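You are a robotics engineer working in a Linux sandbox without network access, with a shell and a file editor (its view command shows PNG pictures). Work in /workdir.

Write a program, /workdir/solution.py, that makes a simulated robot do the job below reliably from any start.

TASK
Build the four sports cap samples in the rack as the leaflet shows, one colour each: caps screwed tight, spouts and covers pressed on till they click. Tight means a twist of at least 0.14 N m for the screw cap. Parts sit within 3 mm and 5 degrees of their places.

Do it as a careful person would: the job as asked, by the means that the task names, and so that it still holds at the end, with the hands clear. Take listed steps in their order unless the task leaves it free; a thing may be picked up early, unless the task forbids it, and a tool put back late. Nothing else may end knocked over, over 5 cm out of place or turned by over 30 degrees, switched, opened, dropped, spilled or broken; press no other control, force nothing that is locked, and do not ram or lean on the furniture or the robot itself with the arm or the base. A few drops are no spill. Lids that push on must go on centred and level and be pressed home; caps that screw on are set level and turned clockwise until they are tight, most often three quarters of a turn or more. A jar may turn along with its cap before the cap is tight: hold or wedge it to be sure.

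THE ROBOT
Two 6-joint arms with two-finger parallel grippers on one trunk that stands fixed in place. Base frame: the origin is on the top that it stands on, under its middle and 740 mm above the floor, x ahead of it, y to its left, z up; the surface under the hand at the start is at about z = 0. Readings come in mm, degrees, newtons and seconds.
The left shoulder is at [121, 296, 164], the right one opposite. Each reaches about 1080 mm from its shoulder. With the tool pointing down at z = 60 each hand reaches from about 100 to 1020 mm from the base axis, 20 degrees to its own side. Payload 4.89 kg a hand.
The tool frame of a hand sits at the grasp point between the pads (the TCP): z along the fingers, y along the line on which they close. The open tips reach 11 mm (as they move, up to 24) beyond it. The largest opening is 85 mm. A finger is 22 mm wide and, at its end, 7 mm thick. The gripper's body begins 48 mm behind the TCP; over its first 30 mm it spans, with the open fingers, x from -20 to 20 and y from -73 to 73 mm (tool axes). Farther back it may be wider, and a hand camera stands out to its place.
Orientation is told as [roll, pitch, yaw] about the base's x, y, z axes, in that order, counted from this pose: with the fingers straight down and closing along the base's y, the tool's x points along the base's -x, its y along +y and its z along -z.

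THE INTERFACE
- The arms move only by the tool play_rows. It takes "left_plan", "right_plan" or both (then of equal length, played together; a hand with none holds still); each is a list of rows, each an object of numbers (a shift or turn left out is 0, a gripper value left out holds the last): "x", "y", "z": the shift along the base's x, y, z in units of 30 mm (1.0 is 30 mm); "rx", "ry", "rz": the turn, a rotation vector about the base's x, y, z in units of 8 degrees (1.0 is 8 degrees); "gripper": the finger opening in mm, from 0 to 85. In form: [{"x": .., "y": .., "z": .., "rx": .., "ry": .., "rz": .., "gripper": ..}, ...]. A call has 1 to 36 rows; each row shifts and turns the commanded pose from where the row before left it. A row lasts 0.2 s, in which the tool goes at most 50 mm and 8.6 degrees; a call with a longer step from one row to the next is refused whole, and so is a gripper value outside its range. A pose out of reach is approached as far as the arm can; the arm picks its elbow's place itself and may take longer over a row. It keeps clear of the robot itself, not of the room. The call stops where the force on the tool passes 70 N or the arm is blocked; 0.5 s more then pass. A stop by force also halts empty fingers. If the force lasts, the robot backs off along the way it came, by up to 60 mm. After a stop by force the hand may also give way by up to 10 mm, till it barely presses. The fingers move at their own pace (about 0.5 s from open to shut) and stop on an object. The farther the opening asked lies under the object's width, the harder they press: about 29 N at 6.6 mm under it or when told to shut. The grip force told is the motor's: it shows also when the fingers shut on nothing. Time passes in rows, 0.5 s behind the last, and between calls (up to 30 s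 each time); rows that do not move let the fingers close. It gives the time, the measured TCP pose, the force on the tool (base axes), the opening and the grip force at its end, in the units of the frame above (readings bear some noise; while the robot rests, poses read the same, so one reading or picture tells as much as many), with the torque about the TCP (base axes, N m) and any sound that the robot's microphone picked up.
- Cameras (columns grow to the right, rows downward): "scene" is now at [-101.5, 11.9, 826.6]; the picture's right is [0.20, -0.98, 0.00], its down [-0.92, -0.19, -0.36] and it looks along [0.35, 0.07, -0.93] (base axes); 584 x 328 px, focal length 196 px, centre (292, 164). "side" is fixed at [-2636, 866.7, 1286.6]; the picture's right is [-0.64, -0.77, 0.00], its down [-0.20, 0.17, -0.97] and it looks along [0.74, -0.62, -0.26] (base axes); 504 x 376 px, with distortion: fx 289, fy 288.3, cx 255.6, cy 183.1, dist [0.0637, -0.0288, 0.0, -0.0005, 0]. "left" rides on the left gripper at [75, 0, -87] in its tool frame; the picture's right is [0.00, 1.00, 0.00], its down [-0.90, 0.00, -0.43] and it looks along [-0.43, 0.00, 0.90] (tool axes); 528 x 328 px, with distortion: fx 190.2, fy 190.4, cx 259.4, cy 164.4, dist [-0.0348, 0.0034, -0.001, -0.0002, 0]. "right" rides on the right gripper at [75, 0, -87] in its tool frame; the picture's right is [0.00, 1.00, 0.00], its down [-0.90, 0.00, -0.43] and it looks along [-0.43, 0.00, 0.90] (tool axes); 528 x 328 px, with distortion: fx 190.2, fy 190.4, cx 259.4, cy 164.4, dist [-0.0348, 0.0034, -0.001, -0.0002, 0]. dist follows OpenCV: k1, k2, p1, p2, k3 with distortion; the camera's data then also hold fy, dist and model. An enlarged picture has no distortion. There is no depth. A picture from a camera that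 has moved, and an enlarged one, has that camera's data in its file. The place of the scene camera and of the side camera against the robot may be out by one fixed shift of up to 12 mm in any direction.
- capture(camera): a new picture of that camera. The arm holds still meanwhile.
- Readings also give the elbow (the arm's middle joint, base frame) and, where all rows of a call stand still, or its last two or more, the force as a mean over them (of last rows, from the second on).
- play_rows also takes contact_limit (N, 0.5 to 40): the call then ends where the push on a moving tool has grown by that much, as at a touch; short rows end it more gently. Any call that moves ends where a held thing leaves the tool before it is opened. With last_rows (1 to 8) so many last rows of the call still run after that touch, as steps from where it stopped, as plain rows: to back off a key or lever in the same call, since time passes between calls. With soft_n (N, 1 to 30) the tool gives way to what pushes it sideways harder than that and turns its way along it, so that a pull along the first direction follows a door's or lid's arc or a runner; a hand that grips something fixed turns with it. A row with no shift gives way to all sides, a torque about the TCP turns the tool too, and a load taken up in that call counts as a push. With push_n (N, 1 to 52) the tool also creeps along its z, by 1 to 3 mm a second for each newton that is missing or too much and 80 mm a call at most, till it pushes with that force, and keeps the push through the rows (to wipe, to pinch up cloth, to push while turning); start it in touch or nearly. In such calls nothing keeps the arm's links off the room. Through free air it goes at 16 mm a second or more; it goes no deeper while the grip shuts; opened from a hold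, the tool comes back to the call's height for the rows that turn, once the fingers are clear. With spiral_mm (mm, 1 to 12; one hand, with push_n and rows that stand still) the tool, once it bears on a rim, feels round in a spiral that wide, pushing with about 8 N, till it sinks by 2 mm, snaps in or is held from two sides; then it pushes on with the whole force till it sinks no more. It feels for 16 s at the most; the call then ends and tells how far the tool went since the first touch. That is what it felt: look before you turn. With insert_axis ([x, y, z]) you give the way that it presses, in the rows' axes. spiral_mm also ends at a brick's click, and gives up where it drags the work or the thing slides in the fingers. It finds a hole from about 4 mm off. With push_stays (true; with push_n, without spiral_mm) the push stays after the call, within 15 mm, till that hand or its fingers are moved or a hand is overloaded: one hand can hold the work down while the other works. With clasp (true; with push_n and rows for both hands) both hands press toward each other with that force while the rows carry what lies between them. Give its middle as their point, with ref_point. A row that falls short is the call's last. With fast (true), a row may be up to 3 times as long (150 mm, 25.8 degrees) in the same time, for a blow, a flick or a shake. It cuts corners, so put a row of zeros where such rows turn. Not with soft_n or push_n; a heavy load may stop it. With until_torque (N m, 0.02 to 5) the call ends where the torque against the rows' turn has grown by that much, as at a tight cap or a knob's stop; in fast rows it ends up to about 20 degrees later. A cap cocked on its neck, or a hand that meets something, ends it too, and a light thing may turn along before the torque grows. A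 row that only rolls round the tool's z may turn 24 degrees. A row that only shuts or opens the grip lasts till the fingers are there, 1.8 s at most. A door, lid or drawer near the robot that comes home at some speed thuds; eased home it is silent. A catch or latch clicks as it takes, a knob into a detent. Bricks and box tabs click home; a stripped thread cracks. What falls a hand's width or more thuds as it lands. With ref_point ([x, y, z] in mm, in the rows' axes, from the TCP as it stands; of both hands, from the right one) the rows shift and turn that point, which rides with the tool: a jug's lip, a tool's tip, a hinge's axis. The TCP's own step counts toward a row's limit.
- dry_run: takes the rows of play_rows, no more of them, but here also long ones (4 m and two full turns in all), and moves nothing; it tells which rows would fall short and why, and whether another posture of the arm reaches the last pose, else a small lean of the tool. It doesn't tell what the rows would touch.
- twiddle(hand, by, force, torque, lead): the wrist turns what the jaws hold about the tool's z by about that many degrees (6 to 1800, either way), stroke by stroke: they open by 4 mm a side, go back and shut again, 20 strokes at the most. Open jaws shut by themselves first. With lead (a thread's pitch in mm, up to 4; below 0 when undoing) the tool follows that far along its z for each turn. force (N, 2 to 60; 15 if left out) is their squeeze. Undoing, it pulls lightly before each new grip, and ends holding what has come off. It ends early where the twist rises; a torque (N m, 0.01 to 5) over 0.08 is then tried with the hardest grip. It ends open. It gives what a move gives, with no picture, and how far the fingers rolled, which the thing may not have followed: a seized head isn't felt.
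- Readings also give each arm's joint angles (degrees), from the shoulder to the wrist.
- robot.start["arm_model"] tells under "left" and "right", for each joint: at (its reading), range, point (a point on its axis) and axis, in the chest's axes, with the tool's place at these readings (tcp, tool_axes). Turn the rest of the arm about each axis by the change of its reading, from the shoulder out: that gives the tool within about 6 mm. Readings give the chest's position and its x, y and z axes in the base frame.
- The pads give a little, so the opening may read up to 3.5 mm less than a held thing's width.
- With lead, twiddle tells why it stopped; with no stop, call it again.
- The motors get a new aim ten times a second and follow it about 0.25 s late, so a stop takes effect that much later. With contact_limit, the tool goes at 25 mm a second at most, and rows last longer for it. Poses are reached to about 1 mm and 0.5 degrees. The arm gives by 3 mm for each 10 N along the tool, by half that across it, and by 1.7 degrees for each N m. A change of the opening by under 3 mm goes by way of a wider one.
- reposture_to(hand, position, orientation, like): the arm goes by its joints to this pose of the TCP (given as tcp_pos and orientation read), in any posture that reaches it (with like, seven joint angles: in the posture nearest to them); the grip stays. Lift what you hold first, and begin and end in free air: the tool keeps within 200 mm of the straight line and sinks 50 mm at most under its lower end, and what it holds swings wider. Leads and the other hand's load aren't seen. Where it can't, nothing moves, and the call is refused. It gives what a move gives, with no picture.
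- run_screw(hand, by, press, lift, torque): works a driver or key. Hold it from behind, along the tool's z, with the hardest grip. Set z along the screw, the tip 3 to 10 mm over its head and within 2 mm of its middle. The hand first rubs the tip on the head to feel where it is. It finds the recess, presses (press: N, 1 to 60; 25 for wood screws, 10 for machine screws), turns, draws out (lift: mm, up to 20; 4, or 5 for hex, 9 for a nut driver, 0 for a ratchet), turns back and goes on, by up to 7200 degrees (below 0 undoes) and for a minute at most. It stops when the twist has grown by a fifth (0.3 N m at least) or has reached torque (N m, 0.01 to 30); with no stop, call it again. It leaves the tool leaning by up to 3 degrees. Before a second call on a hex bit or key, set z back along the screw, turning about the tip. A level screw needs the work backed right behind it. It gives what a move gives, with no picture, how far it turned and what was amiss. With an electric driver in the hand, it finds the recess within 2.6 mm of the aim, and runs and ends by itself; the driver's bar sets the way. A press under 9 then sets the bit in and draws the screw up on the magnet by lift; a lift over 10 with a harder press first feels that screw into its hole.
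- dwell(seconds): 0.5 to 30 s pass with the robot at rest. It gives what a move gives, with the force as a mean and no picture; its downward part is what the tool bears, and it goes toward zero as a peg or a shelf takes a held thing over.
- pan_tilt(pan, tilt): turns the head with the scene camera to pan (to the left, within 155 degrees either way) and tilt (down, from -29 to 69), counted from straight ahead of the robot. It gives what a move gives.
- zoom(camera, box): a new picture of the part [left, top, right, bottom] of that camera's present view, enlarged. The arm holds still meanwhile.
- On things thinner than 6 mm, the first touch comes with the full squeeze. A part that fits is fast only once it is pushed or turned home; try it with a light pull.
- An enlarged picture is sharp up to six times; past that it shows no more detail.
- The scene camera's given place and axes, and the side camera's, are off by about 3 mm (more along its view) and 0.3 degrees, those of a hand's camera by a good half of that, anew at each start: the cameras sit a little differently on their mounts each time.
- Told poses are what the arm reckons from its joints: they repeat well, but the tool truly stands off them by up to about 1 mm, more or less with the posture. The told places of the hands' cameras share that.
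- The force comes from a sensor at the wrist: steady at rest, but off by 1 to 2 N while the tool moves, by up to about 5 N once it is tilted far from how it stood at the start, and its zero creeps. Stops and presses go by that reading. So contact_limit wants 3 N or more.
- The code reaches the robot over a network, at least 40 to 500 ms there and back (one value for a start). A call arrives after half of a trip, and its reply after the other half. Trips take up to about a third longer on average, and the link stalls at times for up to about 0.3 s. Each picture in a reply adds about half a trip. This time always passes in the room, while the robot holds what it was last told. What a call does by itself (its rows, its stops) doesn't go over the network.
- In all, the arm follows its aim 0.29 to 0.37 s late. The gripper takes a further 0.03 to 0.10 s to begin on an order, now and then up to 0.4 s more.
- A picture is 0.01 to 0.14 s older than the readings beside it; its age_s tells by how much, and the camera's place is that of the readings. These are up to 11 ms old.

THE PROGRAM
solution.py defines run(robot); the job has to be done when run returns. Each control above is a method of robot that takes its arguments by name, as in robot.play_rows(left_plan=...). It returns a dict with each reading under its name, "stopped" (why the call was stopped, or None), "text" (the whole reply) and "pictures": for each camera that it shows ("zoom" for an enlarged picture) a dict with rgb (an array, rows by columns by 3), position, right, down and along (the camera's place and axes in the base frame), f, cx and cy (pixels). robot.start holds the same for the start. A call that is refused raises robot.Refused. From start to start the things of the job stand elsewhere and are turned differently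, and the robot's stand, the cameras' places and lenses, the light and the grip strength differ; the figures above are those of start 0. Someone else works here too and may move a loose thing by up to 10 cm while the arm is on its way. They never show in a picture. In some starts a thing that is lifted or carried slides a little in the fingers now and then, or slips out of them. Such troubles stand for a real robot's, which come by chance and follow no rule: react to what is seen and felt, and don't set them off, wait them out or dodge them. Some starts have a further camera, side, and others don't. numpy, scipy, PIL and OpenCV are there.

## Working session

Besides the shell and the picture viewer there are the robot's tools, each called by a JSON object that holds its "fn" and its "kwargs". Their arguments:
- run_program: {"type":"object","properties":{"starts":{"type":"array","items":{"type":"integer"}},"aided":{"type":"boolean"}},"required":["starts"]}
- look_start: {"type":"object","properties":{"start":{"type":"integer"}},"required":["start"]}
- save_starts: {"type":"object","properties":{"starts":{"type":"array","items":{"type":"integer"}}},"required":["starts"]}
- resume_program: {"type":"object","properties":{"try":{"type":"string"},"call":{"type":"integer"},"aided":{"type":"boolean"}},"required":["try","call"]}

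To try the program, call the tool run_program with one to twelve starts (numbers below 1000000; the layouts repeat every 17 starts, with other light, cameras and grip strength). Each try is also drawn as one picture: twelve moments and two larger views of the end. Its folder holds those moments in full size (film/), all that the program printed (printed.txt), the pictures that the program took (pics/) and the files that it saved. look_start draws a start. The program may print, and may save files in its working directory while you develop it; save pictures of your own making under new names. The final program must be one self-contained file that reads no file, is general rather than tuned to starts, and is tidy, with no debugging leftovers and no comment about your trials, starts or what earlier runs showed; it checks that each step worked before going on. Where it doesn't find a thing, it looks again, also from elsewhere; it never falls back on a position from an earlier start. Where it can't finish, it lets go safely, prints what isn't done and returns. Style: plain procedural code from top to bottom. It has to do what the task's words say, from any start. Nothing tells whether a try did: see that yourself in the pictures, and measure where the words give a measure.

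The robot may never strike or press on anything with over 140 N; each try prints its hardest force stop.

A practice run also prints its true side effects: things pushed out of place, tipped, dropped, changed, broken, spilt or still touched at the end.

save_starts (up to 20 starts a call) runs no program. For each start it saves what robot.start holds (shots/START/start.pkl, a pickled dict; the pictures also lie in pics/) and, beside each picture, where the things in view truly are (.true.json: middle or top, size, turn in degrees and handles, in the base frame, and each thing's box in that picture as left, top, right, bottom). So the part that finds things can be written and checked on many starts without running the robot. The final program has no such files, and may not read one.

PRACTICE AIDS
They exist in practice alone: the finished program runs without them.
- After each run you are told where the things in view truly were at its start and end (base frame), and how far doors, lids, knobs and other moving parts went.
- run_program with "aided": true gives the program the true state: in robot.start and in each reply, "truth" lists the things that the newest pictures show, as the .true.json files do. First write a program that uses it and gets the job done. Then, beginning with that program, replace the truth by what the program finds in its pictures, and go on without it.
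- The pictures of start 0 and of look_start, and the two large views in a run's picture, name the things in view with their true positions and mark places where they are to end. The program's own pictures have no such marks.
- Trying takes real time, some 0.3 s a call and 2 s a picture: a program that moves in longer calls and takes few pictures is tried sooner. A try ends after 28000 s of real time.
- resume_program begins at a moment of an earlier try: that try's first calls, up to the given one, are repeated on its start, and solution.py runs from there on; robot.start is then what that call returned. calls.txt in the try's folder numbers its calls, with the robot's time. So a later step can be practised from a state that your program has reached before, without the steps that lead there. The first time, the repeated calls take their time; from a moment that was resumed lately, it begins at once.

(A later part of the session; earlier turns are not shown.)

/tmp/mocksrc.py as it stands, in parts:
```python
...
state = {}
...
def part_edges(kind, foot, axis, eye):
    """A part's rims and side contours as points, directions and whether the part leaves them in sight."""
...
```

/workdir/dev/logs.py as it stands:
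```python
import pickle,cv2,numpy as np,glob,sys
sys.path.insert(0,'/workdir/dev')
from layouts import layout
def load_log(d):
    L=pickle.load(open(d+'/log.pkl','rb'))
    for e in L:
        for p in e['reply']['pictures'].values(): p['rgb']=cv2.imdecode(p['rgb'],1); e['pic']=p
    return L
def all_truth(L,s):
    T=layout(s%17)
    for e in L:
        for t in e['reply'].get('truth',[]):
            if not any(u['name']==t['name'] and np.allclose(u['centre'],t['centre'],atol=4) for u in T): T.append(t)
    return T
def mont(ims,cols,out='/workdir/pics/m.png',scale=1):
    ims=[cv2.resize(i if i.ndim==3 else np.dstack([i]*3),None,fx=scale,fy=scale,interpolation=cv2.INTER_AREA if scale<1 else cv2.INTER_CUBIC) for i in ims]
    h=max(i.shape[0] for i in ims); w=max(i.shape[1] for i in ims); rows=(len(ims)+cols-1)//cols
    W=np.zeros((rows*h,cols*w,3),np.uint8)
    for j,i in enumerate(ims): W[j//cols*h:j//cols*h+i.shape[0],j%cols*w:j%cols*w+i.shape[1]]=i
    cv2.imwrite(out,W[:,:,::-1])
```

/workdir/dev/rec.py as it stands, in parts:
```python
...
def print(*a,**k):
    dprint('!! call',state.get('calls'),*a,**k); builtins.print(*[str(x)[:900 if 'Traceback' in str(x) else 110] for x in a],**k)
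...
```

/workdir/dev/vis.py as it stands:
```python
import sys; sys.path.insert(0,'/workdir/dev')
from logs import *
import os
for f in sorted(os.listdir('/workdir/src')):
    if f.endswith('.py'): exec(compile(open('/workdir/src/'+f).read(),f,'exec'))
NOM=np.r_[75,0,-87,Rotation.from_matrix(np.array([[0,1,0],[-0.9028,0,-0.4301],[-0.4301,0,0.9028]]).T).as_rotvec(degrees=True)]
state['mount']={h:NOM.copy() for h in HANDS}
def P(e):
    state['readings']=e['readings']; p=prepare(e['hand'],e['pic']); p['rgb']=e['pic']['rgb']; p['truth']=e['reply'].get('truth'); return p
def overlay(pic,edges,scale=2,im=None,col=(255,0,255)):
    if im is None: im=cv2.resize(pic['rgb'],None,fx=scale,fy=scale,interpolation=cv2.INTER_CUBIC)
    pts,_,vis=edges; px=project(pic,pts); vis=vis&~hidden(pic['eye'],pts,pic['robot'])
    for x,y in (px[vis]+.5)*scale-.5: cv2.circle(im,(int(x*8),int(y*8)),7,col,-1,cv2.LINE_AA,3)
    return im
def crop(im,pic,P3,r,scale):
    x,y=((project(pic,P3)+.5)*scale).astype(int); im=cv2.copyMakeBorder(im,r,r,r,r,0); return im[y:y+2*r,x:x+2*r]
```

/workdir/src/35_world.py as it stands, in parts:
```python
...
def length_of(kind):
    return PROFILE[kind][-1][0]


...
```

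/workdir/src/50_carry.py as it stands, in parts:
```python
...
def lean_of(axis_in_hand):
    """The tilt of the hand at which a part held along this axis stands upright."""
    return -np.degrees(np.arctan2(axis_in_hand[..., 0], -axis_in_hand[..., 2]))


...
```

{"fn": "run_program", "kwargs": {"starts": [102,104,105,106,107,108,109,110,111,112,113,118], "aided": true}}

```text
start 102: the program ran to its end; ended at 1097 s after 516 calls; force stops 0; side effects: none; picture: runs/028_start102/film.png
truly, at the start (base frame, mm): sample rack middle [118.0, 186.0, 21.0], turned -13.0 degrees; preform middle [270.0, 347.0, 24.0], turned -105.0 degrees; preform middle [296.0, 444.0, 24.0], turned -105.0 degrees; preform middle [257.0, 298.0, 24.0], turned -105.0 degrees; preform middle [283.0, 396.0, 24.0], turned -105.0 degrees; screw cap middle [386.0, -98.0, 17.0], turned 77.0 degrees; dust cover middle [272.0, 45.0, 12.0], turned -68.0 degrees; screw cap middle [222.0, -347.0, 17.0], turned -154.0 degrees; spout middle [385.0, 57.0, 9.0], turned -61.0 degrees; dust cover middle [181.0, -78.0, 12.0], turned -126.0 degrees; screw cap middle [257.0, -34.0, 17.0], turned 123.0 degrees; spout middle [343.0, 66.0, 9.0], turned 102.0 degrees; dust cover middle [43.0, -107.0, 12.0], turned -49.0 degrees; screw cap middle [386.0, -232.0, 17.0], turned 17.0 degrees; dust cover middle [104.0, -61.0, 12.0], turned -7.0 degrees; leaflet middle [596.0, 73.0, 133.0], turned -94.0 degrees
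truly, at the end (base frame, mm): sample rack middle [115.0, 183.0, 21.0], turned -14.0 degrees; preform middle [269.0, -153.0, 14.0], turned -89.0 degrees; preform middle [84.0, 191.0, 55.0], turned 56.0 degrees; preform middle [359.0, 172.0, 14.0], turned -87.0 degrees; preform middle [421.0, 303.0, 14.0], turned -45.0 degrees; screw cap middle [386.0, -98.0, 17.0], turned 77.0 degrees; dust cover middle [272.0, 45.0, 12.0], turned -68.0 degrees; screw cap middle [180.0, -243.0, 17.0], turned 55.0 degrees; spout middle [385.0, 57.0, 9.0], turned -61.0 degrees; dust cover middle [181.0, -78.0, 12.0], turned -126.0 degrees; screw cap middle [257.0, -34.0, 17.0], turned 123.0 degrees; spout middle [343.0, 66.0, 9.0], turned 102.0 degrees; dust cover middle [43.0, -107.0, 12.0], turned -49.0 degrees; screw cap middle [386.0, -232.0, 17.0], turned 17.0 degrees; dust cover middle [104.0, -61.0, 12.0], turned -7.0 degrees
blue preform: it has slid in the fingers
blue preform: it is not where it was
red preform: it has slid in the fingers
red preform: it did not enter the hole
red preform: it did not enter the hole
red preform: it did not enter the hole
red preform: it did not enter the hole
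red preform: it did not enter the hole
red preform: it did not enter the hole
red preform: it did not enter the hole
red preform: it did not enter the hole
yellow preform: it did not enter the hole
yellow preform: it did not enter the hole
yellow preform: it did not enter the hole
yellow preform: it did not enter the hole
yellow preform: it has slid in the fingers
yellow preform: it did not enter the hole
yellow preform: it did not enter the hole
yellow preform: it did not enter the hole
yellow preform: it did not enter the hole
grey preform: it has slid in the fingers
grey preform: it did not enter the hole
grey preform: it did not enter the hole
grey preform: it did not enter the hole
grey preform: it did not enter the hole
grey preform: it did not enter the hole
grey preform: it did not enter the hole
grey preform: it did not enter the hole
grey preform: it did not enter the hole
blue cap: it has slid in the fingers
blue cap: it has slid in the fingers
blue cap: it has slid in the fingers
blue cap: it has slid in the fingers
blue cap: it has slid in the fingers
blue cap: it has slid in the fingers
blue cap: it has slid in the fingers
blue cap: it has slid in the fingers
blue cap: it has slid in the fingers
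Not done: grey preform, grey cap, grey spout, grey cover, blue cap, blue spout, blue cover, red preform, red c
end clock 1096.5 calls 516 cpu 172

start 104: the program ran to its end; ended at 1059 s after 521 calls; force stops 0; side effects: none; picture: runs/028_start104/film.png
truly, at the start (base frame, mm): sample rack middle [255.0, 128.0, 21.0], turned 100.0 degrees; preform middle [260.0, 403.0, 24.0], turned -101.0 degrees; preform middle [278.0, 502.0, 24.0], turned -101.0 degrees; preform middle [251.0, 354.0, 24.0], turned -101.0 degrees; preform middle [269.0, 453.0, 24.0], turned -101.0 degrees; screw cap middle [176.0, -64.0, 17.0], turned -126.0 degrees; spout middle [384.0, -39.0, 9.0], turned -28.0 degrees; dust cover middle [168.0, 130.0, 12.0], turned 54.0 degrees; screw cap middle [342.0, -145.0, 17.0], turned -17.0 degrees; dust cover middle [336.0, 155.0, 12.0], turned 175.0 degrees; screw cap middle [367.0, 94.0, 17.0], turned -154.0 degrees; dust cover middle [193.0, -133.0, 12.0], turned 153.0 degrees; screw cap middle [329.0, -69.0, 17.0], turned -32.0 degrees; dust cover middle [301.0, -270.0, 12.0], turned 119.0 degrees; leaflet middle [573.0, 115.0, 133.0], turned -96.0 degrees
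truly, at the end (base frame, mm): sample rack middle [255.0, 130.0, 21.0], turned 100.0 degrees; preform middle [272.0, 33.0, 55.0], turned 87.0 degrees; preform middle [260.0, 97.0, 55.0], turned 118.0 degrees; preform middle [249.0, 163.0, 55.0], turned 33.0 degrees; preform middle [238.0, 228.0, 55.0], turned 5.0 degrees; screw cap middle [272.0, 33.0, 102.0], turned 78.0 degrees; spout middle [390.0, 269.0, 9.0], turned 90.0 degrees; dust cover middle [168.0, 130.0, 12.0], turned 54.0 degrees; screw cap middle [260.0, 97.0, 102.0], turned 50.0 degrees; dust cover middle [260.0, 97.0, 116.0], turned 116.0 degrees; screw cap middle [249.0, 163.0, 102.0], turned -147.0 degrees; dust cover middle [249.0, 163.0, 116.0], turned -66.0 degrees; screw cap middle [238.0, 228.0, 102.0], turned 10.0 degrees; dust cover middle [238.0, 228.0, 116.0], turned 68.0 degrees
grey spout: it has slid in the fingers
grey spout: it has slid in the fingers
grey spout: it did not click
grey spout: it did not click
grey spout: it did not click
grey spout: it did not click
grey spout: it did not click
grey spout: it did not click
grey spout: it did not click
Not done: grey spout, grey cover
end clock 1059.2 calls 521 cpu 69

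start 105: the program ran to its end; ended at 1061 s after 458 calls; force stops 0; side effects: none; picture: runs/028_start105/film.png
truly, at the start (base frame, mm): sample rack middle [359.0, 180.0, 21.0], turned -111.0 degrees; preform middle [273.0, 415.0, 24.0], turned -69.0 degrees; screw cap middle [119.0, -142.0, 17.0], turned 48.0 degrees; spout middle [63.0, -217.0, 9.0], turned 103.0 degrees; dust cover middle [136.0, 184.0, 12.0], turned -151.0 degrees; screw cap middle [40.0, 85.0, 17.0], turned 4.0 degrees; dust cover middle [353.0, -120.0, 12.0], turned -49.0 degrees; screw cap middle [186.0, -305.0, 17.0], turned -29.0 degrees; spout middle [478.0, -148.0, 9.0], turned 9.0 degrees; dust cover middle [303.0, -1.0, 12.0], turned -134.0 degrees; screw cap middle [342.0, -64.0, 17.0], turned -7.0 degrees; dust cover middle [426.0, -92.0, 12.0], turned -68.0 degrees; leaflet middle [613.0, 134.0, 133.0], turned -90.0 degrees; preform cradle middle [248.0, 486.0, 12.0], turned -69.0 degrees
truly, at the end (base frame, mm): sample rack middle [359.0, 179.0, 21.0], turned -110.0 degrees; preform middle [393.0, 273.0, 55.0], turned -163.0 degrees; preform middle [371.0, 210.0, 55.0], turned 174.0 degrees; preform middle [347.0, 149.0, 55.0], turned 173.0 degrees; screw cap middle [393.0, 272.0, 102.0], turned -57.0 degrees; dust cover middle [393.0, 272.0, 116.0], turned 98.0 degrees; screw cap middle [371.0, 210.0, 102.0], turned 8.0 degrees; dust cover middle [371.0, 210.0, 116.0], turned -118.0 degrees; screw cap middle [347.0, 149.0, 102.0], turned 103.0 degrees; dust cover middle [347.0, 149.0, 116.0], turned -114.0 degrees; screw cap middle [324.0, 87.0, 102.0], turned 138.0 degrees; dust cover middle [324.0, 87.0, 116.0], turned 31.0 degrees
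All four samples are built.
end clock 1060.6 calls 458 cpu 60

start 106: the program ran to its end; ended at 929 s after 456 calls; force stops 0; side effects: none; picture: runs/028_start106/film.png
truly, at the start (base frame, mm): sample rack middle [300.0, 0.0, 21.0], turned -90.0 degrees; preform middle [334.0, 301.0, 24.0], turned -86.0 degrees; preform middle [326.0, 402.0, 24.0], turned -86.0 degrees; preform middle [338.0, 251.0, 24.0], turned -86.0 degrees; preform middle [330.0, 352.0, 24.0], turned -86.0 degrees; screw cap middle [273.0, -390.0, 17.0], turned 83.0 degrees; spout middle [287.0, -441.0, 9.0], turned 75.0 degrees; dust cover middle [392.0, -36.0, 12.0], turned 179.0 degrees; screw cap middle [162.0, -112.0, 17.0], turned 166.0 degrees; screw cap middle [295.0, -269.0, 17.0], turned -122.0 degrees; dust cover middle [220.0, 59.0, 12.0], turned 144.0 degrees; screw cap middle [217.0, -201.0, 17.0], turned 47.0 degrees; spout middle [288.0, -202.0, 9.0], turned 6.0 degrees; dust cover middle [350.0, -326.0, 12.0], turned 66.0 degrees; leaflet middle [580.0, 8.0, 133.0], turned -80.0 degrees; preform cradle middle [333.0, 326.0, 12.0], turned -86.0 degrees
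truly, at the end (base frame, mm): sample rack middle [300.0, 1.0, 21.0], turned -90.0 degrees; preform middle [300.0, 101.0, 55.0], turned 133.0 degrees; preform middle [300.0, 35.0, 55.0], turned 36.0 degrees; preform middle [300.0, -32.0, 55.0], turned 13.0 degrees; preform middle [300.0, -97.0, 55.0], turned 77.0 degrees; screw cap middle [300.0, 101.0, 102.0], turned -148.0 degrees; dust cover middle [300.0, 101.0, 116.0], turned -113.0 degrees; dust cover middle [300.0, 35.0, 116.0], turned 56.0 degrees; screw cap middle [300.0, -32.0, 102.0], turned -36.0 degrees; dust cover middle [300.0, -32.0, 116.0], turned -165.0 degrees; screw cap middle [300.0, -97.0, 102.0], turned -145.0 degrees; spout middle [300.0, -97.0, 113.0], turned -44.0 degrees; dust cover middle [300.0, -97.0, 116.0], turned -3.0 degrees
All four samples are built.
end clock 928.8 calls 456 cpu 66

start 107: the program ran to its end; ended at 947 s after 460 calls; force stops 0; side effects: none; picture: runs/028_start107/film.png
truly, at the start (base frame, mm): sample rack middle [287.0, 176.0, 21.0], turned 84.0 degrees; preform middle [278.0, 430.0, 24.0], turned -79.0 degrees; preform middle [288.0, 381.0, 24.0], turned -79.0 degrees; screw cap middle [370.0, 14.0, 17.0], turned 22.0 degrees; spout middle [405.0, -107.0, 9.0], turned 13.0 degrees; dust cover middle [196.0, 68.0, 12.0], turned 23.0 degrees; screw cap middle [311.0, -171.0, 17.0], turned 163.0 degrees; dust cover middle [345.0, -75.0, 12.0], turned -155.0 degrees; screw cap middle [292.0, -288.0, 17.0], turned 145.0 degrees; dust cover middle [382.0, 176.0, 12.0], turned -49.0 degrees; screw cap middle [88.0, -214.0, 17.0], turned -43.0 degrees; dust cover middle [450.0, 147.0, 12.0], turned -59.0 degrees; leaflet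 middle [614.0, 228.0, 133.0], turned -85.0 degrees; preform cradle middle [275.0, 456.0, 12.0], turned -79.0 degrees
truly, at the end (base frame, mm): sample rack middle [287.0, 176.0, 21.0], turned 83.0 degrees; preform middle [276.0, 79.0, 55.0], turned 71.0 degrees; preform middle [283.0, 144.0, 55.0], turned 156.0 degrees; preform middle [290.0, 209.0, 55.0], turned 161.0 degrees; preform middle [298.0, 275.0, 55.0], turned 130.0 degrees; screw cap middle [276.0, 79.0, 102.0], turned 92.0 degrees; spout middle [276.0, 79.0, 113.0], turned 6.0 degrees; dust cover middle [276.0, 79.0, 116.0], turned 7.0 degrees; screw cap middle [283.0, 144.0, 102.0], turned -29.0 degrees; dust cover middle [283.0, 144.0, 116.0], turned 158.0 degrees; screw cap middle [290.0, 209.0, 102.0], turned 19.0 degrees; dust cover middle [290.0, 209.0, 116.0], turned -35.0 degrees; screw cap middle [298.0, 275.0, 102.0], turned -175.0 degrees; dust cover middle [298.0, 275.0, 116.0], turned -86.0 degrees
blue cap: the fingers did not get it
blue cap: it is not where it was
yellow cap: it did not go over the neck
All four samples are built.
end clock 947.3 calls 460 cpu 65

start 108: the program ran to its end; ended at 1294 s after 582 calls; force stops 0; side effects: none; picture: runs/028_start108/film.png
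truly, at the start (base frame, mm): sample rack middle [413.0, 169.0, 21.0], turned 88.0 degrees; preform middle [204.0, 159.0, 24.0], turned -59.0 degrees; preform middle [151.0, 245.0, 24.0], turned -59.0 degrees; preform middle [230.0, 116.0, 24.0], turned -59.0 degrees; preform middle [177.0, 203.0, 24.0], turned -59.0 degrees; screw cap middle [309.0, -334.0, 17.0], turned -68.0 degrees; spout middle [296.0, 23.0, 9.0], turned 120.0 degrees; dust cover middle [339.0, -251.0, 12.0], turned -17.0 degrees; screw cap middle [303.0, -160.0, 17.0], turned 132.0 degrees; spout middle [226.0, -23.0, 9.0], turned 129.0 degrees; dust cover middle [361.0, -83.0, 12.0], turned -167.0 degrees; screw cap middle [330.0, 172.0, 17.0], turned -42.0 degrees; spout middle [137.0, -156.0, 9.0], turned 91.0 degrees; dust cover middle [410.0, -468.0, 12.0], turned 54.0 degrees; screw cap middle [171.0, -345.0, 17.0], turned 2.0 degrees; spout middle [245.0, -390.0, 9.0], turned 103.0 degrees
truly, at the end (base frame, mm): sample rack middle [410.0, 165.0, 21.0], turned 87.0 degrees; preform middle [405.0, 66.0, 55.0], turned 128.0 degrees; preform middle [409.0, 133.0, 55.0], turned -85.0 degrees; preform middle [412.0, 199.0, 55.0], turned -45.0 degrees; preform middle [415.0, 265.0, 55.0], turned 72.0 degrees; screw cap middle [405.0, 66.0, 102.0], turned -25.0 degrees; dust cover middle [406.0, 66.0, 116.0], turned -70.0 degrees; screw cap middle [409.0, 132.0, 102.0], turned 178.0 degrees; dust cover middle [409.0, 132.0, 116.0], turned 141.0 degrees; screw cap middle [412.0, 199.0, 102.0], turned -148.0 degrees; dust cover middle [412.0, 199.0, 116.0], turned 11.0 degrees; screw cap middle [415.0, 265.0, 102.0], turned -155.0 degrees; dust cover middle [415.0, 265.0, 116.0],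 turned 107.0 degrees
yellow preform: it has slid in the fingers
blue cap: it did not get tight
grey cap: it did not get tight
grey cover: the fingers did not get it
grey cover: it is not where it was
All four samples are built.
end clock 1294.3 calls 582 cpu 78

start 109: the program ran to its end; ended at 888 s after 459 calls; force stops 0; side effects: none; picture: runs/028_start109/film.png
truly, at the start (base frame, mm): sample rack middle [243.0, 203.0, 21.0], turned 7.0 degrees; preform middle [420.0, 387.0, 24.0], turned -73.0 degrees; preform middle [391.0, 484.0, 24.0], turned -73.0 degrees; preform middle [434.0, 340.0, 24.0], turned -73.0 degrees; preform middle [405.0, 436.0, 24.0], turned -73.0 degrees; screw cap middle [374.0, 116.0, 17.0], turned -6.0 degrees; dust cover middle [421.0, 246.0, 12.0], turned -83.0 degrees; screw cap middle [154.0, -101.0, 17.0], turned 54.0 degrees; dust cover middle [50.0, -211.0, 12.0], turned 16.0 degrees; screw cap middle [330.0, 45.0, 17.0], turned 68.0 degrees; spout middle [522.0, -19.0, 9.0], turned 97.0 degrees; dust cover middle [148.0, 120.0, 12.0], turned -90.0 degrees; screw cap middle [398.0, -354.0, 17.0], turned -137.0 degrees; spout middle [401.0, -150.0, 9.0], turned -44.0 degrees; dust cover middle [300.0, -12.0, 12.0], turned 63.0 degrees; leaflet middle [645.0, 221.0, 133.0], turned -87.0 degrees
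truly, at the end (base frame, mm): sample rack middle [241.0, 199.0, 21.0], turned 9.0 degrees; preform middle [246.0, 334.0, 14.0], turned -90.0 degrees; preform middle [209.0, 194.0, 55.0], turned 85.0 degrees; preform middle [273.0, 204.0, 55.0], turned 116.0 degrees; preform middle [339.0, 214.0, 55.0], turned 113.0 degrees; screw cap middle [374.0, 116.0, 17.0], turned -6.0 degrees; dust cover middle [421.0, 246.0, 12.0], turned -83.0 degrees; screw cap middle [209.0, 193.0, 102.0], turned -26.0 degrees; dust cover middle [209.0, 193.0, 116.0], turned -45.0 degrees; screw cap middle [273.0, 204.0, 102.0], turned -124.0 degrees; spout middle [273.0, 204.0, 113.0], turned 86.0 degrees; dust cover middle [273.0, 204.0, 116.0], turned -112.0 degrees; screw cap middle [339.0, 214.0, 102.0], turned 98.0 degrees; spout middle [339.0, 214.0, 113.0], turned -155.0 degrees; dust cover middle [339.0, 214.0, 116.0], turned 162.0 degrees
red preform: it has slid in the fingers
grey preform: it did not enter the hole
grey preform: it did not enter the hole
grey preform: it did not enter the hole
grey preform: it did not enter the hole
grey preform: it did not enter the hole
grey preform: it did not enter the hole
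grey preform: it did not enter the hole
grey preform: it did not enter the hole
grey preform: it did not enter the hole
blue cap: the fingers did not get it
blue cap: it is not where it was
Not done: grey preform, grey cap, grey spout, grey cover
end clock 887.6 calls 459 cpu 73

start 110: the program ran to its end; ended at 1049 s after 461 calls; force stops 0; side effects: none; picture: runs/028_start110/film.png
truly, at the start (base frame, mm): sample rack middle [371.0, 213.0, 21.0], turned -37.0 degrees; preform middle [292.0, 385.0, 24.0], turned -58.0 degrees; screw cap middle [172.0, -171.0, 17.0], turned 93.0 degrees; spout middle [411.0, -146.0, 9.0], turned 24.0 degrees; dust cover middle [214.0, 62.0, 12.0], turned -179.0 degrees; screw cap middle [322.0, -22.0, 17.0], turned 7.0 degrees; dust cover middle [42.0, -112.0, 12.0], turned -148.0 degrees; screw cap middle [188.0, 206.0, 17.0], turned 1.0 degrees; spout middle [273.0, -337.0, 9.0], turned 58.0 degrees; dust cover middle [453.0, 29.0, 12.0], turned -7.0 degrees; screw cap middle [160.0, 79.0, 17.0], turned 112.0 degrees; spout middle [190.0, -265.0, 9.0], turned -48.0 degrees; dust cover middle [347.0, -207.0, 12.0], turned 46.0 degrees; leaflet middle [643.0, 103.0, 133.0], turned -97.0 degrees
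truly, at the end (base frame, mm): sample rack middle [368.0, 214.0, 21.0], turned -37.0 degrees; preform middle [289.0, 274.0, 55.0], turned -149.0 degrees; preform middle [342.0, 234.0, 55.0], turned 128.0 degrees; preform middle [395.0, 195.0, 55.0], turned -175.0 degrees; preform middle [447.0, 155.0, 55.0], turned -68.0 degrees; screw cap middle [289.0, 274.0, 102.0], turned -117.0 degrees; dust cover middle [289.0, 274.0, 116.0], turned -66.0 degrees; screw cap middle [342.0, 234.0, 102.0], turned -144.0 degrees; dust cover middle [342.0, 234.0, 116.0], turned 45.0 degrees; screw cap middle [395.0, 195.0, 102.0], turned -71.0 degrees; dust cover middle [395.0, 195.0, 116.0], turned 66.0 degrees; screw cap middle [447.0, 155.0, 102.0], turned -103.0 degrees; dust cover middle [447.0, 155.0, 116.0], turned 168.0 degrees
All four samples are built.
end clock 1049.0 calls 461 cpu 61

start 111: the program ran to its end; ended at 972 s after 481 calls; force stops 0; side effects: none; picture: runs/028_start111/film.png
truly, at the start (base frame, mm): sample rack middle [310.0, 13.0, 21.0], turned -90.0 degrees; preform middle [277.0, 362.0, 24.0], turned -85.0 degrees; preform middle [269.0, 463.0, 24.0], turned -85.0 degrees; preform middle [281.0, 312.0, 24.0], turned -85.0 degrees; preform middle [273.0, 413.0, 24.0], turned -85.0 degrees; screw cap middle [230.0, -10.0, 17.0], turned 122.0 degrees; spout middle [422.0, -275.0, 9.0], turned -35.0 degrees; dust cover middle [236.0, 119.0, 12.0], turned -124.0 degrees; dust cover middle [222.0, -83.0, 12.0], turned -70.0 degrees; screw cap middle [276.0, -471.0, 17.0], turned -152.0 degrees; spout middle [377.0, 13.0, 9.0], turned 100.0 degrees; dust cover middle [233.0, -402.0, 12.0], turned 64.0 degrees;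 screw cap middle [125.0, 43.0, 17.0], turned -46.0 degrees; spout middle [351.0, -271.0, 9.0], turned 176.0 degrees; dust cover middle [380.0, -133.0, 12.0], turned 158.0 degrees; leaflet middle [599.0, 122.0, 133.0], turned -82.0 degrees
truly, at the end (base frame, mm): sample rack middle [309.0, 12.0, 21.0], turned -90.0 degrees; preform middle [310.0, 111.0, 55.0], turned 167.0 degrees; preform middle [310.0, 45.0, 55.0], turned 137.0 degrees; preform middle [309.0, -21.0, 55.0], turned 73.0 degrees; preform middle [309.0, -87.0, 55.0], turned 71.0 degrees; screw cap middle [310.0, 111.0, 102.0], turned -15.0 degrees; spout middle [310.0, 111.0, 113.0], turned -165.0 degrees; dust cover middle [310.0, 111.0, 116.0], turned -144.0 degrees; screw cap middle [310.0, 45.0, 102.0], turned 127.0 degrees; dust cover middle [310.0, 45.0, 116.0], turned -1.0 degrees; screw cap middle [309.0, -21.0, 102.0], turned -15.0 degrees; spout middle [309.0, -21.0, 113.0], turned 71.0 degrees; dust cover middle [309.0, -21.0, 116.0], turned -166.0 degrees; screw cap middle [309.0, -87.0, 102.0], turned 84.0 degrees; dust cover middle [309.0, -87.0, 116.0], turned -163.0 degrees
All four samples are built.
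end clock 971.6 calls 481 cpu 73

start 112: the program ran to its end; ended at 1394 s after 526 calls; force stops 0; side effects: none; picture: runs/028_start112/film.png
truly, at the start (base frame, mm): sample rack middle [285.0, 13.0, 21.0], turned 86.0 degrees; preform middle [206.0, 258.0, 24.0], turned -101.0 degrees; preform middle [225.0, 357.0, 24.0], turned -101.0 degrees; preform middle [197.0, 209.0, 24.0], turned -101.0 degrees; preform middle [215.0, 308.0, 24.0], turned -101.0 degrees; screw cap middle [566.0, -234.0, 17.0], turned -75.0 degrees; dust cover middle [483.0, -87.0, 12.0], turned 19.0 degrees; screw cap middle [309.0, -375.0, 17.0], turned -66.0 degrees; spout middle [443.0, 78.0, 9.0], turned 36.0 degrees; dust cover middle [448.0, -265.0, 12.0], turned -157.0 degrees; screw cap middle [370.0, -61.0, 17.0], turned -170.0 degrees; spout middle [384.0, 99.0, 9.0], turned -33.0 degrees; dust cover middle [404.0, 0.0, 12.0], turned 156.0 degrees; screw cap middle [191.0, -9.0, 17.0], turned 71.0 degrees; dust cover middle [448.0, -325.0, 12.0], turned -157.0 degrees; leaflet middle [635.0, 89.0, 133.0], turned -88.0 degrees
truly, at the end (base frame, mm): sample rack middle [285.0, 16.0, 21.0], turned 86.0 degrees; preform middle [283.0, -16.0, 55.0], turned 131.0 degrees; preform middle [287.0, 49.0, 55.0], turned 173.0 degrees; preform middle [291.0, 115.0, 55.0], turned 133.0 degrees; screw cap middle [279.0, -82.0, 102.0], turned -9.0 degrees; spout middle [279.0, -82.0, 113.0], turned -114.0 degrees; dust cover middle [483.0, -87.0, 12.0], turned 19.0 degrees; screw cap middle [283.0, -16.0, 102.0], turned 147.0 degrees; spout middle [283.0, -16.0, 113.0], turned -28.0 degrees; dust cover middle [283.0, -16.0, 116.0], turned 89.0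 degrees; screw cap middle [407.0, 122.0, 14.0], turned -129.0 degrees; spout middle [405.0, 145.0, 9.0], turned -20.0 degrees; dust cover middle [404.0, 0.0, 12.0], turned 156.0 degrees; screw cap middle [291.0, 115.0, 102.0], turned -11.0 degrees; dust cover middle [291.0, 115.0, 116.0], turned 149.0 degrees
red cap: stopped in row 2 (left hand): the held thing left the tool; the commanded pose is now the measured on
red cap: it is not to be found
red cap: no hand can reach it
red cap: no hand can reach it
red cap: no hand can reach it
red cap: no hand can reach it
red cap: no hand can reach it
red cap: no hand can reach it
red cap: no hand can reach it
grey cover: no hand can reach it
grey cover: no hand can reach it
grey cover: no hand can reach it
grey cover: no hand can reach it
grey cover: no hand can reach it
grey cover: no hand can reach it
grey cover: no hand can reach it
grey cover: no hand can reach it
grey cover: no hand can reach it
Not done: grey cover, red cap, red spout, red cover
end clock 1393.9 calls 526 cpu 227

start 113: the program ran to its end; ended at 1365 s after 636 calls; force stops 0; side effects: none; picture: runs/028_start113/film.png
truly, at the start (base frame, mm): sample rack middle [263.0, 267.0, 21.0], turned 3.0 degrees; preform middle [354.0, 437.0, 24.0], turned -56.0 degrees; preform middle [297.0, 520.0, 24.0], turned -56.0 degrees; preform middle [382.0, 395.0, 24.0], turned -56.0 degrees; preform middle [325.0, 479.0, 24.0], turned -56.0 degrees; screw cap middle [19.0, -173.0, 17.0], turned -93.0 degrees; spout middle [191.0, -324.0, 9.0], turned 167.0 degrees; dust cover middle [228.0, 138.0, 12.0], turned -131.0 degrees; screw cap middle [417.0, -112.0, 17.0], turned 115.0 degrees; dust cover middle [302.0, 108.0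, 12.0], turned 71.0 degrees; screw cap middle [379.0, 134.0, 17.0], turned -45.0 degrees; dust cover middle [362.0, -232.0, 12.0], turned 129.0 degrees; screw cap middle [71.0, -80.0, 17.0], turned 49.0 degrees; spout middle [376.0, 58.0, 9.0], turned -142.0 degrees; dust cover middle [247.0, -200.0, 12.0], turned -127.0 degrees; leaflet middle [655.0, 87.0, 133.0], turned -87.0 degrees
truly, at the end (base frame, mm): sample rack middle [311.0, 278.0, 21.0], turned 0.0 degrees; preform middle [212.0, 277.0, 55.0], turned -12.0 degrees; preform middle [278.0, 278.0, 55.0], turned 98.0 degrees; preform middle [344.0, 279.0, 55.0], turned 49.0 degrees; preform middle [410.0, 278.0, 55.0], turned 135.0 degrees; screw cap middle [212.0, 277.0, 102.0], turned 159.0 degrees; dust cover middle [212.0, 277.0, 116.0], turned 168.0 degrees; screw cap middle [278.0, 278.0, 102.0], turned 3.0 degrees; dust cover middle [278.0, 278.0, 116.0], turned 159.0 degrees; screw cap middle [344.0, 279.0, 102.0], turned -154.0 degrees; dust cover middle [344.0, 278.0, 116.0], turned 100.0 degrees; screw cap middle [410.0, 278.0, 102.0], turned -39.0 degrees; spout middle [410.0, 278.0, 113.0], turned -32.0 degrees; dust cover middle [410.0, 278.0, 116.0], turned -26.0 degrees
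yellow cap: the fingers did not get it
yellow cap: it is not where it was
yellow cap: the rack is not where it was
grey cap: it did not go over the neck
grey cap: it did not get tight
grey cap: it did not get tight
All four samples are built.
end clock 1365.4 calls 636 cpu 85

start 118: the program ran to its end; ended at 925 s after 444 calls; force stops 0; side effects: none; picture: runs/028_start118/film.png
truly, at the start (base frame, mm): sample rack middle [352.0, 42.0, 21.0], turned -180.0 degrees; preform middle [310.0, 317.0, 24.0], turned -104.0 degrees; preform middle [334.0, 415.0, 24.0], turned -104.0 degrees; preform middle [298.0, 268.0, 24.0], turned -104.0 degrees; preform middle [322.0, 366.0, 24.0], turned -104.0 degrees; screw cap middle [339.0, -301.0, 17.0], turned -66.0 degrees; spout middle [344.0, -196.0, 9.0], turned -24.0 degrees; dust cover middle [489.0, -129.0, 12.0], turned 148.0 degrees; screw cap middle [277.0, -258.0, 17.0], turned 1.0 degrees; spout middle [204.0, -80.0, 9.0], turned -177.0 degrees; dust cover middle [88.0, -86.0, 12.0], turned 174.0 degrees; screw cap middle [483.0, -327.0, 17.0], turned 131.0 degrees; spout middle [333.0, -115.0, 9.0], turned 6.0 degrees; dust cover middle [179.0, -19.0, 12.0], turned -120.0 degrees; screw cap middle [204.0, -240.0, 17.0], turned -85.0 degrees; spout middle [347.0, -369.0, 9.0], turned 34.0 degrees
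truly, at the end (base frame, mm): sample rack middle [351.0, 43.0, 21.0], turned -179.0 degrees; preform middle [450.0, 44.0, 55.0], turned 107.0 degrees; preform middle [383.0, 43.0, 55.0], turned 71.0 degrees; preform middle [318.0, 43.0, 55.0], turned -21.0 degrees; preform middle [252.0, 42.0, 55.0], turned -33.0 degrees; screw cap middle [450.0, 44.0, 102.0], turned 122.0 degrees; spout middle [450.0, 44.0, 113.0], turned 67.0 degrees; dust cover middle [450.0, 44.0, 116.0], turned -121.0 degrees; screw cap middle [383.0, 43.0, 102.0], turned 155.0 degrees; spout middle [374.0, -3.0, 9.0], turned 177.0 degrees; dust cover middle [88.0, -86.0, 12.0], turned 174.0 degrees; screw cap middle [318.0, 43.0, 102.0], turned -11.0 degrees; spout middle [318.0, 43.0, 113.0], turned -46.0 degrees; dust cover middle [318.0, 43.0, 116.0], turned -141.0 degrees; screw cap middle [252.0, 42.0, 102.0], turned -151.0 degrees; dust cover middle [252.0, 42.0, 116.0], turned -132.0 degrees
grey preform: it did not enter the hole
blue cap: the fingers did not get it
blue cap: it is not where it was
yellow cap: stopped in row 14 (left hand): the held thing left the tool; the commanded pose is now the measure
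blue spout: stopped in row 9 (left hand): the held thing left the tool; the commanded pose is now the measured
blue spout: no hand can reach it
blue spout: no hand can reach it
blue spout: no hand can reach it
blue spout: no hand can reach it
blue spout: no hand can reach it
blue spout: no hand can reach it
blue spout: no hand can reach it
blue spout: no hand can reach it
Not done: blue spout, blue cover
end clock 924.9 calls 444 cpu 67
```

```bash
cd /workdir
for s in 102 104; do echo "#### $s"; cut -c1-260 runs/028_start$s/dev.txt | grep -v wedge | head -$([ $s = 102 ] && echo 24 || echo 40) | tail -$([ $s = 102 ] && echo 24 || echo 28); done
```

```text
#### 102
missing []
== blue preform 66.4calibrate left 3 [-0.66 -1.    0.81 -0.01 -0.33 -0.06]
  cradle [-2.6 -1.6  0.4] 0.37 0.44  width 22.7  held [-1.5 -0.5  1.2  0.3] 0.32 29
!! call 52 blue preform: it has slid in the fingers

!! call 55 blue preform: it is not where it was
  part [-3.9 -3.3  0. ] 0.1  width 22.7  held [-0.4  2.9  0.   2.4] 0.7 2  rack [-4.5  1.3  0.1] 0.98  foot 21.1  [-1.2  1.5  1.1]   rack [-0.1  0.1  0. ] 0.6  sample [-0.9  0.3  1.2] 0.8
== red preform 214.4  cradle [ 4.6  0.9 -0.2] 0.54 0.57  width 22.7  held [ 1.3 -4.2  7.3  1.4] 0.53 29
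!! call 90 red preform: it has slid in the fingers
  held [ 0.  -1.5  1.6  0.1] 0.62 29  rack [ 1.1 -1.3 -0.2] 0.82  foot 46.8 stopped  [-2.   1.9  2.3] 
!! call 97 red preform: it did not enter the hole
  held [ 0.  -0.1 -0.   0. ] 0.58 29  rack [-0.1 -0.1 -0.1] 0.89  foot 46.7 stopped  [-2.5  1.4  2.6] 
!! call 105 red preform: it did not enter the hole
  held [ 0.1 -0.2  0.2 -0.1] 0.58 29  rack [ 0.2 -0.1  0.2] 0.93  foot 46.8 stopped  [-3.1  1.8  3.1] 
!! call 115 red preform: it did not enter the hole
  held [-0.1  0.1 -0.1  0.2] 0.57 29  rack [ 0.3 -0.  -0. ] 0.96  foot 46.8 stopped  [-2.4  2.2  3.4] 
!! call 124 red preform: it did not enter the hole
  held [-2.2 -1.7 -0.5  0.1] 0.58 29  rack [-0.3  0.1  0. ] 0.95  foot 49.5 stopped  [-2.7  1.4  3.3] 
!! call 132 red preform: it did not enter the hole
  held [ 0.8  1.   0.7 -0.1] 0.6 29  rack [-0.1 -0.2  0. ] 0.84  foot 48.3 stopped  [-2.6  1.5  3.5] 
!! call 142 red preform: it did not enter the hole
  held [ 0.2  0.  -0.1  0.1] 0.55 29  rack [ 0.1 -0.   0. ] 0.92  foot 48.0 stopped  [-2.8  2.1  3.4] 
!! call 152 red preform: it did not enter the hole
  held [-0.8 -1.6  0.4  0. ] 0.59 29  rack [-0.5  0.1 -0.1] 0.87  foot 46.3 stopped  [-1.2  1.9  3.6] 
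#### 104
== yellow cap 539.6  part [-0.3 -0.6 -0. ] 1.0  width 32.9  held [ 0.2  0.1 -0.3 -0.4] 0.94 2  rack [0.5 0.1 0. ] 0.97  sample [ 0.7  0.1 -0.1] 0.84  foot 89.3 stopped  [-0.5  0.4  1.6] 
== yellow spout 633.5  part [ 0.4 -0.4  0. ] 1.0  width 18.8  held [ 0.7 -0.5  0.6 -0.3] 0.94 2  rack [-0.3 -0.  -0. ] 0.96  sample [-0.3 -1.3 -0.2] 0.73  foot 104.0  [-0.8 -0.2 14.9] snap  rack [ 0.1  0.1 -0. ] 0.9  sample [-0.1 -0.5  0.6] 0.79
== blue spout 668.1  part [0.8 0.1 0. ] 1.0  width 18.8  held [ 0.8 -0.3  0.2 -0.3] 0.98 2  rack [ 0.9  0.3 -0.2] 0.94  sample [ 0.2 -0.3 -0.2] 0.69  foot 104.2  [-1.1  0.8 13. ] snap  rack [-0.5 -0.2  0.5] 0.63  sample [-0.1  0.2  0.4] 0.89
== grey spout 701.0  part [-0.8  0.6  0. ] 1.0  width 18.4  held [ 0.8 -0.3  0.1  0.1] 0.41 29
!! call 333 grey spout: it has slid in the fingers
  part [-0.9 -2.2  0. ] 1.0  width 18.8  held [ 1.3 -5.2  0.7 -0.3] 0.86 29
!! call 344 grey spout: it has slid in the fingers
  held [-0.   0.1 -0.1 -0. ] 0.89 2  rack [-0.2  0.1 -0.3] 0.93  sample [ 0.2 -0.7 -0.2] 0.69  foot 106.7 stopped  [-0.5  0.   2.8]   foot 106.7 stopped  [-0.4  0.4  2.8] 
!! call 352 grey spout: it did not click
  held [ 0. -0. -0.  0.] 0.89 2  rack [-0.2  0.1  0.1] 1.0  sample [ 0.  -0.3 -0.3] 0.76  foot 106.7 stopped  [-0.5  0.1  2.5]   foot 106.7 stopped  [-0.7  0.4  3.3] 
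!! call 361 grey spout: it did not click
  held [ 0.  -0.1 -0.1 -0. ] 0.91 2  rack [ 0.  -0.1  0. ] 0.99  sample [ 0.  -0.2 -0.3] 0.74  foot 106.9 stopped  [-0.2  0.1  2.1]   foot 106.9 stopped  [-0.7  0.2  2.9] 
!! call 370 grey spout: it did not click
  held [ 0.1 -0.1 -0.  -0. ] 0.87 2  rack [ 0.1 -0.2 -0.1] 0.99  sample [ 0.2 -0.3 -0.4] 0.75  foot 107.1 stopped  [-0.3 -0.1  2.1]   foot 107.1 stopped  [-0.6  0.3  3.1] 
!! call 379 grey spout: it did not click
  held [-0.1  0.1  0.1  0. ] 0.89 2  rack [0.1 0.2 0. ] 1.0  sample [ 0.2 -0.2 -0.4] 0.75  foot 107.0 stopped  [-0.6  0.1  1.9]   foot 107.0 stopped  [-0.8  0.3  3.5] 
!! call 390 grey spout: it did not click
  held [-0.1  0.1 -0.   0. ] 0.93 2  rack [-0.2  0.   0. ] 0.99  sample [ 0.1  0.  -0.3] 0.72  foot 107.0 stopped  [-0.4  0.   2.4]   foot 107.0 stopped  [-0.6  0.8  3.4] 
!! call 401 grey spout: it did not click
  held [ 0.1 -0.1 -0.  -0. ] 0.9 2  rack [ 0.   0.2 -0. ] 1.0  sample [ 0.2 -0.1 -0.3] 0.73  foot 107.1 stopped  [-0.4  0.3  2.4]   foot 106.8 stopped  [-1.2  0.8  3.4] 
!! call 410 grey spout: it did not click

== red spout 865.1  part [-1.1  1.   0. ] 1.0  width 18.8  part [-0.   0.4  0. ] 1.0  width 18.4  held [ 0.4 -0.4  0.5 -0.3] 0.94 2  rack [ 0.1 -0.3  0.1] 0.94  sample [ 0.5  0.5 -0. ] 0.67  foot 103.8  [-2.  -0.1 14.9] snap  rack [ 0.1  0.2 -0.1] 0.88  sample
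== blue cover 943.3  part [-1.3  0.4  0. ] 1.0  width 27.1  held [ 0.8 -0.3 -0.8 -0.4] 0.9 2  rack [ 0.7 -0.3  0.1] 0.91  sample [-0.2  0.1  0.1] 0.73  foot 103.7  [-0.9  0.2 12.4] snap  rack [-0.1  0.5  0.1] 0.68  sample [ 0.2 -0.1  0.9] 0.68
== red cover 980.6  part [-0.8 -0.9  0. ] 1.0  width 26.8  held [ 0.6 -0.1 -0.4 -0.4] 0.88 2  rack [-0.6  0.  -0.1] 0.95  sample [-0.4  0.3  0.1] 0.8  foot 103.5  [-1.3  0.2 13.9] snap  rack [-0.2 -0.  -0. ] 0.85  sample [0.1 0.1 0.4] 0.75
== yellow cover 1016.9  part [-0.2  0.2  0. ] 1.0  width 27.6  held [ 0.5 -0.3 -0.4 -0.4] 0.85 2  rack [ 0.1 -0.2 -0. ] 0.94  sample [-0.1  0.6  0.2] 0.81  foot 103.9  [-0.7 -0.6 13.5] snap  rack [ 0.1 -0.5  0. ] 0.81  sample [-0.1  0.6  0.5] 0.87
!! call 521 Not done: grey spout, grey cover
!! call 521 end clock 1059.2 calls 521 cpu 69
```

```bash
cd /workdir && export OMP_NUM_THREADS=1 OPENBLAS_NUM_THREADS=1 && cat > dev/t_held.py <<'E'
from vis import *
import sys
NM={'cap':'screw cap','spout':'spout','cover':'dust cover','preform':'preform'}
ims=[]
for arg in sys.argv[1:]:
    d,calls=arg.split(':'); L=load_log('/workdir/runs/'+d); n=0
    H=[e for e in L if e['tag'][2]=='mount']
    for c in map(int,calls.split(',')):
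        e=[e for e in H if e['call']<=c][-1]
        st=e['state']; state.update(st); p=P(e); h=st['held']; tcp,ax=p['tool']; k=h['kind']
        foot,axis=tcp+ax@h['foot'],ax@h['axis']; mid=foot+length_of(k)/2*axis
        tr=[t for t in (e['reply'].get('truth') or []) if t['name']==NM[k] and np.linalg.norm(t['centre']-mid)<40]
        print(d,e['call'],e['note'],'lean',round(float(lean_of(h['axis']))),'mid err(tool)',[(((np.array(t['centre'])-mid)@ax).round(1),t['tilt']) for t in tr])
        ims.append(overlay(p,part_edges(k,foot,axis,p['eye']),2))
mont(ims,3 if len(ims)>4 else 2,scale=0.55 if len(ims)>4 else .75)
E
cd dev && python3 t_held.py 028_start102:52,90,142 028_start104:333,344 028_start109:140; grep -v wedge ../runs/028_start109/dev.txt | sed -n 2,16p | cut -c1-230
```

```text
028_start102 45 ('blue', 'preform') lean -50 mid err(tool) [(array([ 2.7,  0.2, -0.8]), 1)]
028_start102 90 ('red', 'preform') lean 50 mid err(tool) [(array([ 2.2, -0. ,  2.1]), 1)]
028_start102 136 ('red', 'preform') lean 58 mid err(tool) [(array([ 3.3, -1.4,  9.5]), 7)]
028_start104 326 ('grey', 'spout') lean 0 mid err(tool) []
028_start104 344 ('grey', 'spout') lean 0 mid err(tool) [(array([ 0. ,  0. , -4.7]), 0)]
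028_start109 138 ('grey', 'preform') lean 61 mid err(tool) [(array([ 1.4,  1.2, -4.8]), 2)]
== blue preform 66.0calibrate left 3 [ 1.29 -2.22 -0.22 -0.48 -0.26  0.11]
  cradle [ 1.3  1.5 -0.3] 0.65 0.71  width 22.9  held [ 1.8 -0.8 -3.1  0.1] 0.66 29  rack [-0.3  0.   0.3] 1.0  foot 18.9  [ 4.3  1.1 -1.8]   rack [0.6 0.6 0.2] 0.72  sample [-1.2 -0.1 -0.9] 0.83
== red preform 152.1  cradle [ 0.1  1.4 -0.3] 0.66 0.66  width 22.9  held [ 1.9 -0.4 -3.8  0.1] 0.64 29
!! call 66 red preform: it has slid in the fingers
  held [-0.5  0.4 -0.1 -0. ] 0.64 2  rack [-0.5 -0.6 -0.2] 0.96  foot 28.2 stopped  [ 4.2  0.5 -2.5]   rack [-0.4  0.6  0.2] 0.79  sample [-0.1 -0.8 -1. ] 0.8
== yellow preform 194.5  cradle [-0.6  0.5  0. ] 0.6 0.7  width 22.9  held [ 0.4  0.9  0.7 -0.4] 0.61 29  rack [ 0.3 -0.6  0.1] 0.99  foot 19.8  [ 4.1  1.3 -2.1]   rack [ 0.5  0.3 -0. ] 0.77  sample [-0.5 -0.4 -0.8] 0.81
== grey preform 236.9  cradle [ 0.1  1.2 -1.1] 0.59 0.69  width 22.9  held [-0.4  1.4  0.2 -0.3] 0.68 2  rack [-0.9 -1.1 -0.1] 0.91  foot 30.4 stopped  [1.9 5.2 6.1] 
!! call 117 grey preform: it did not enter the hole
  held [-0.1  0.  -0.2 -0.2] 0.67 2  rack [ 0.4 -0.   0.1] 0.96  foot 30.4 stopped  [2.  4.7 6. ] 
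!! call 126 grey preform: it did not enter the hole
  held [-1.   2.9  1.4  0.3] 0.72 29  rack [-0.3 -0.5 -0. ] 0.93  foot 30.1 stopped  [1.9 6.2 5.7] 
!! call 134 grey preform: it did not enter the hole
  held [ 0.2 -0.1 -0.  -0. ] 0.72 2  rack [ 0.1 -0.2  0.3] 0.97  foot 29.9 stopped  [1.3 6.5 5.1] 
!! call 143 grey preform: it did not enter the hole
  held [ 0.  -0.  -0.1 -0. ] 0.75 2  rack [-0.7 -1.   0.2] 0.95  foot 33.4 stopped  [1.9 6.3 5.9] 
```

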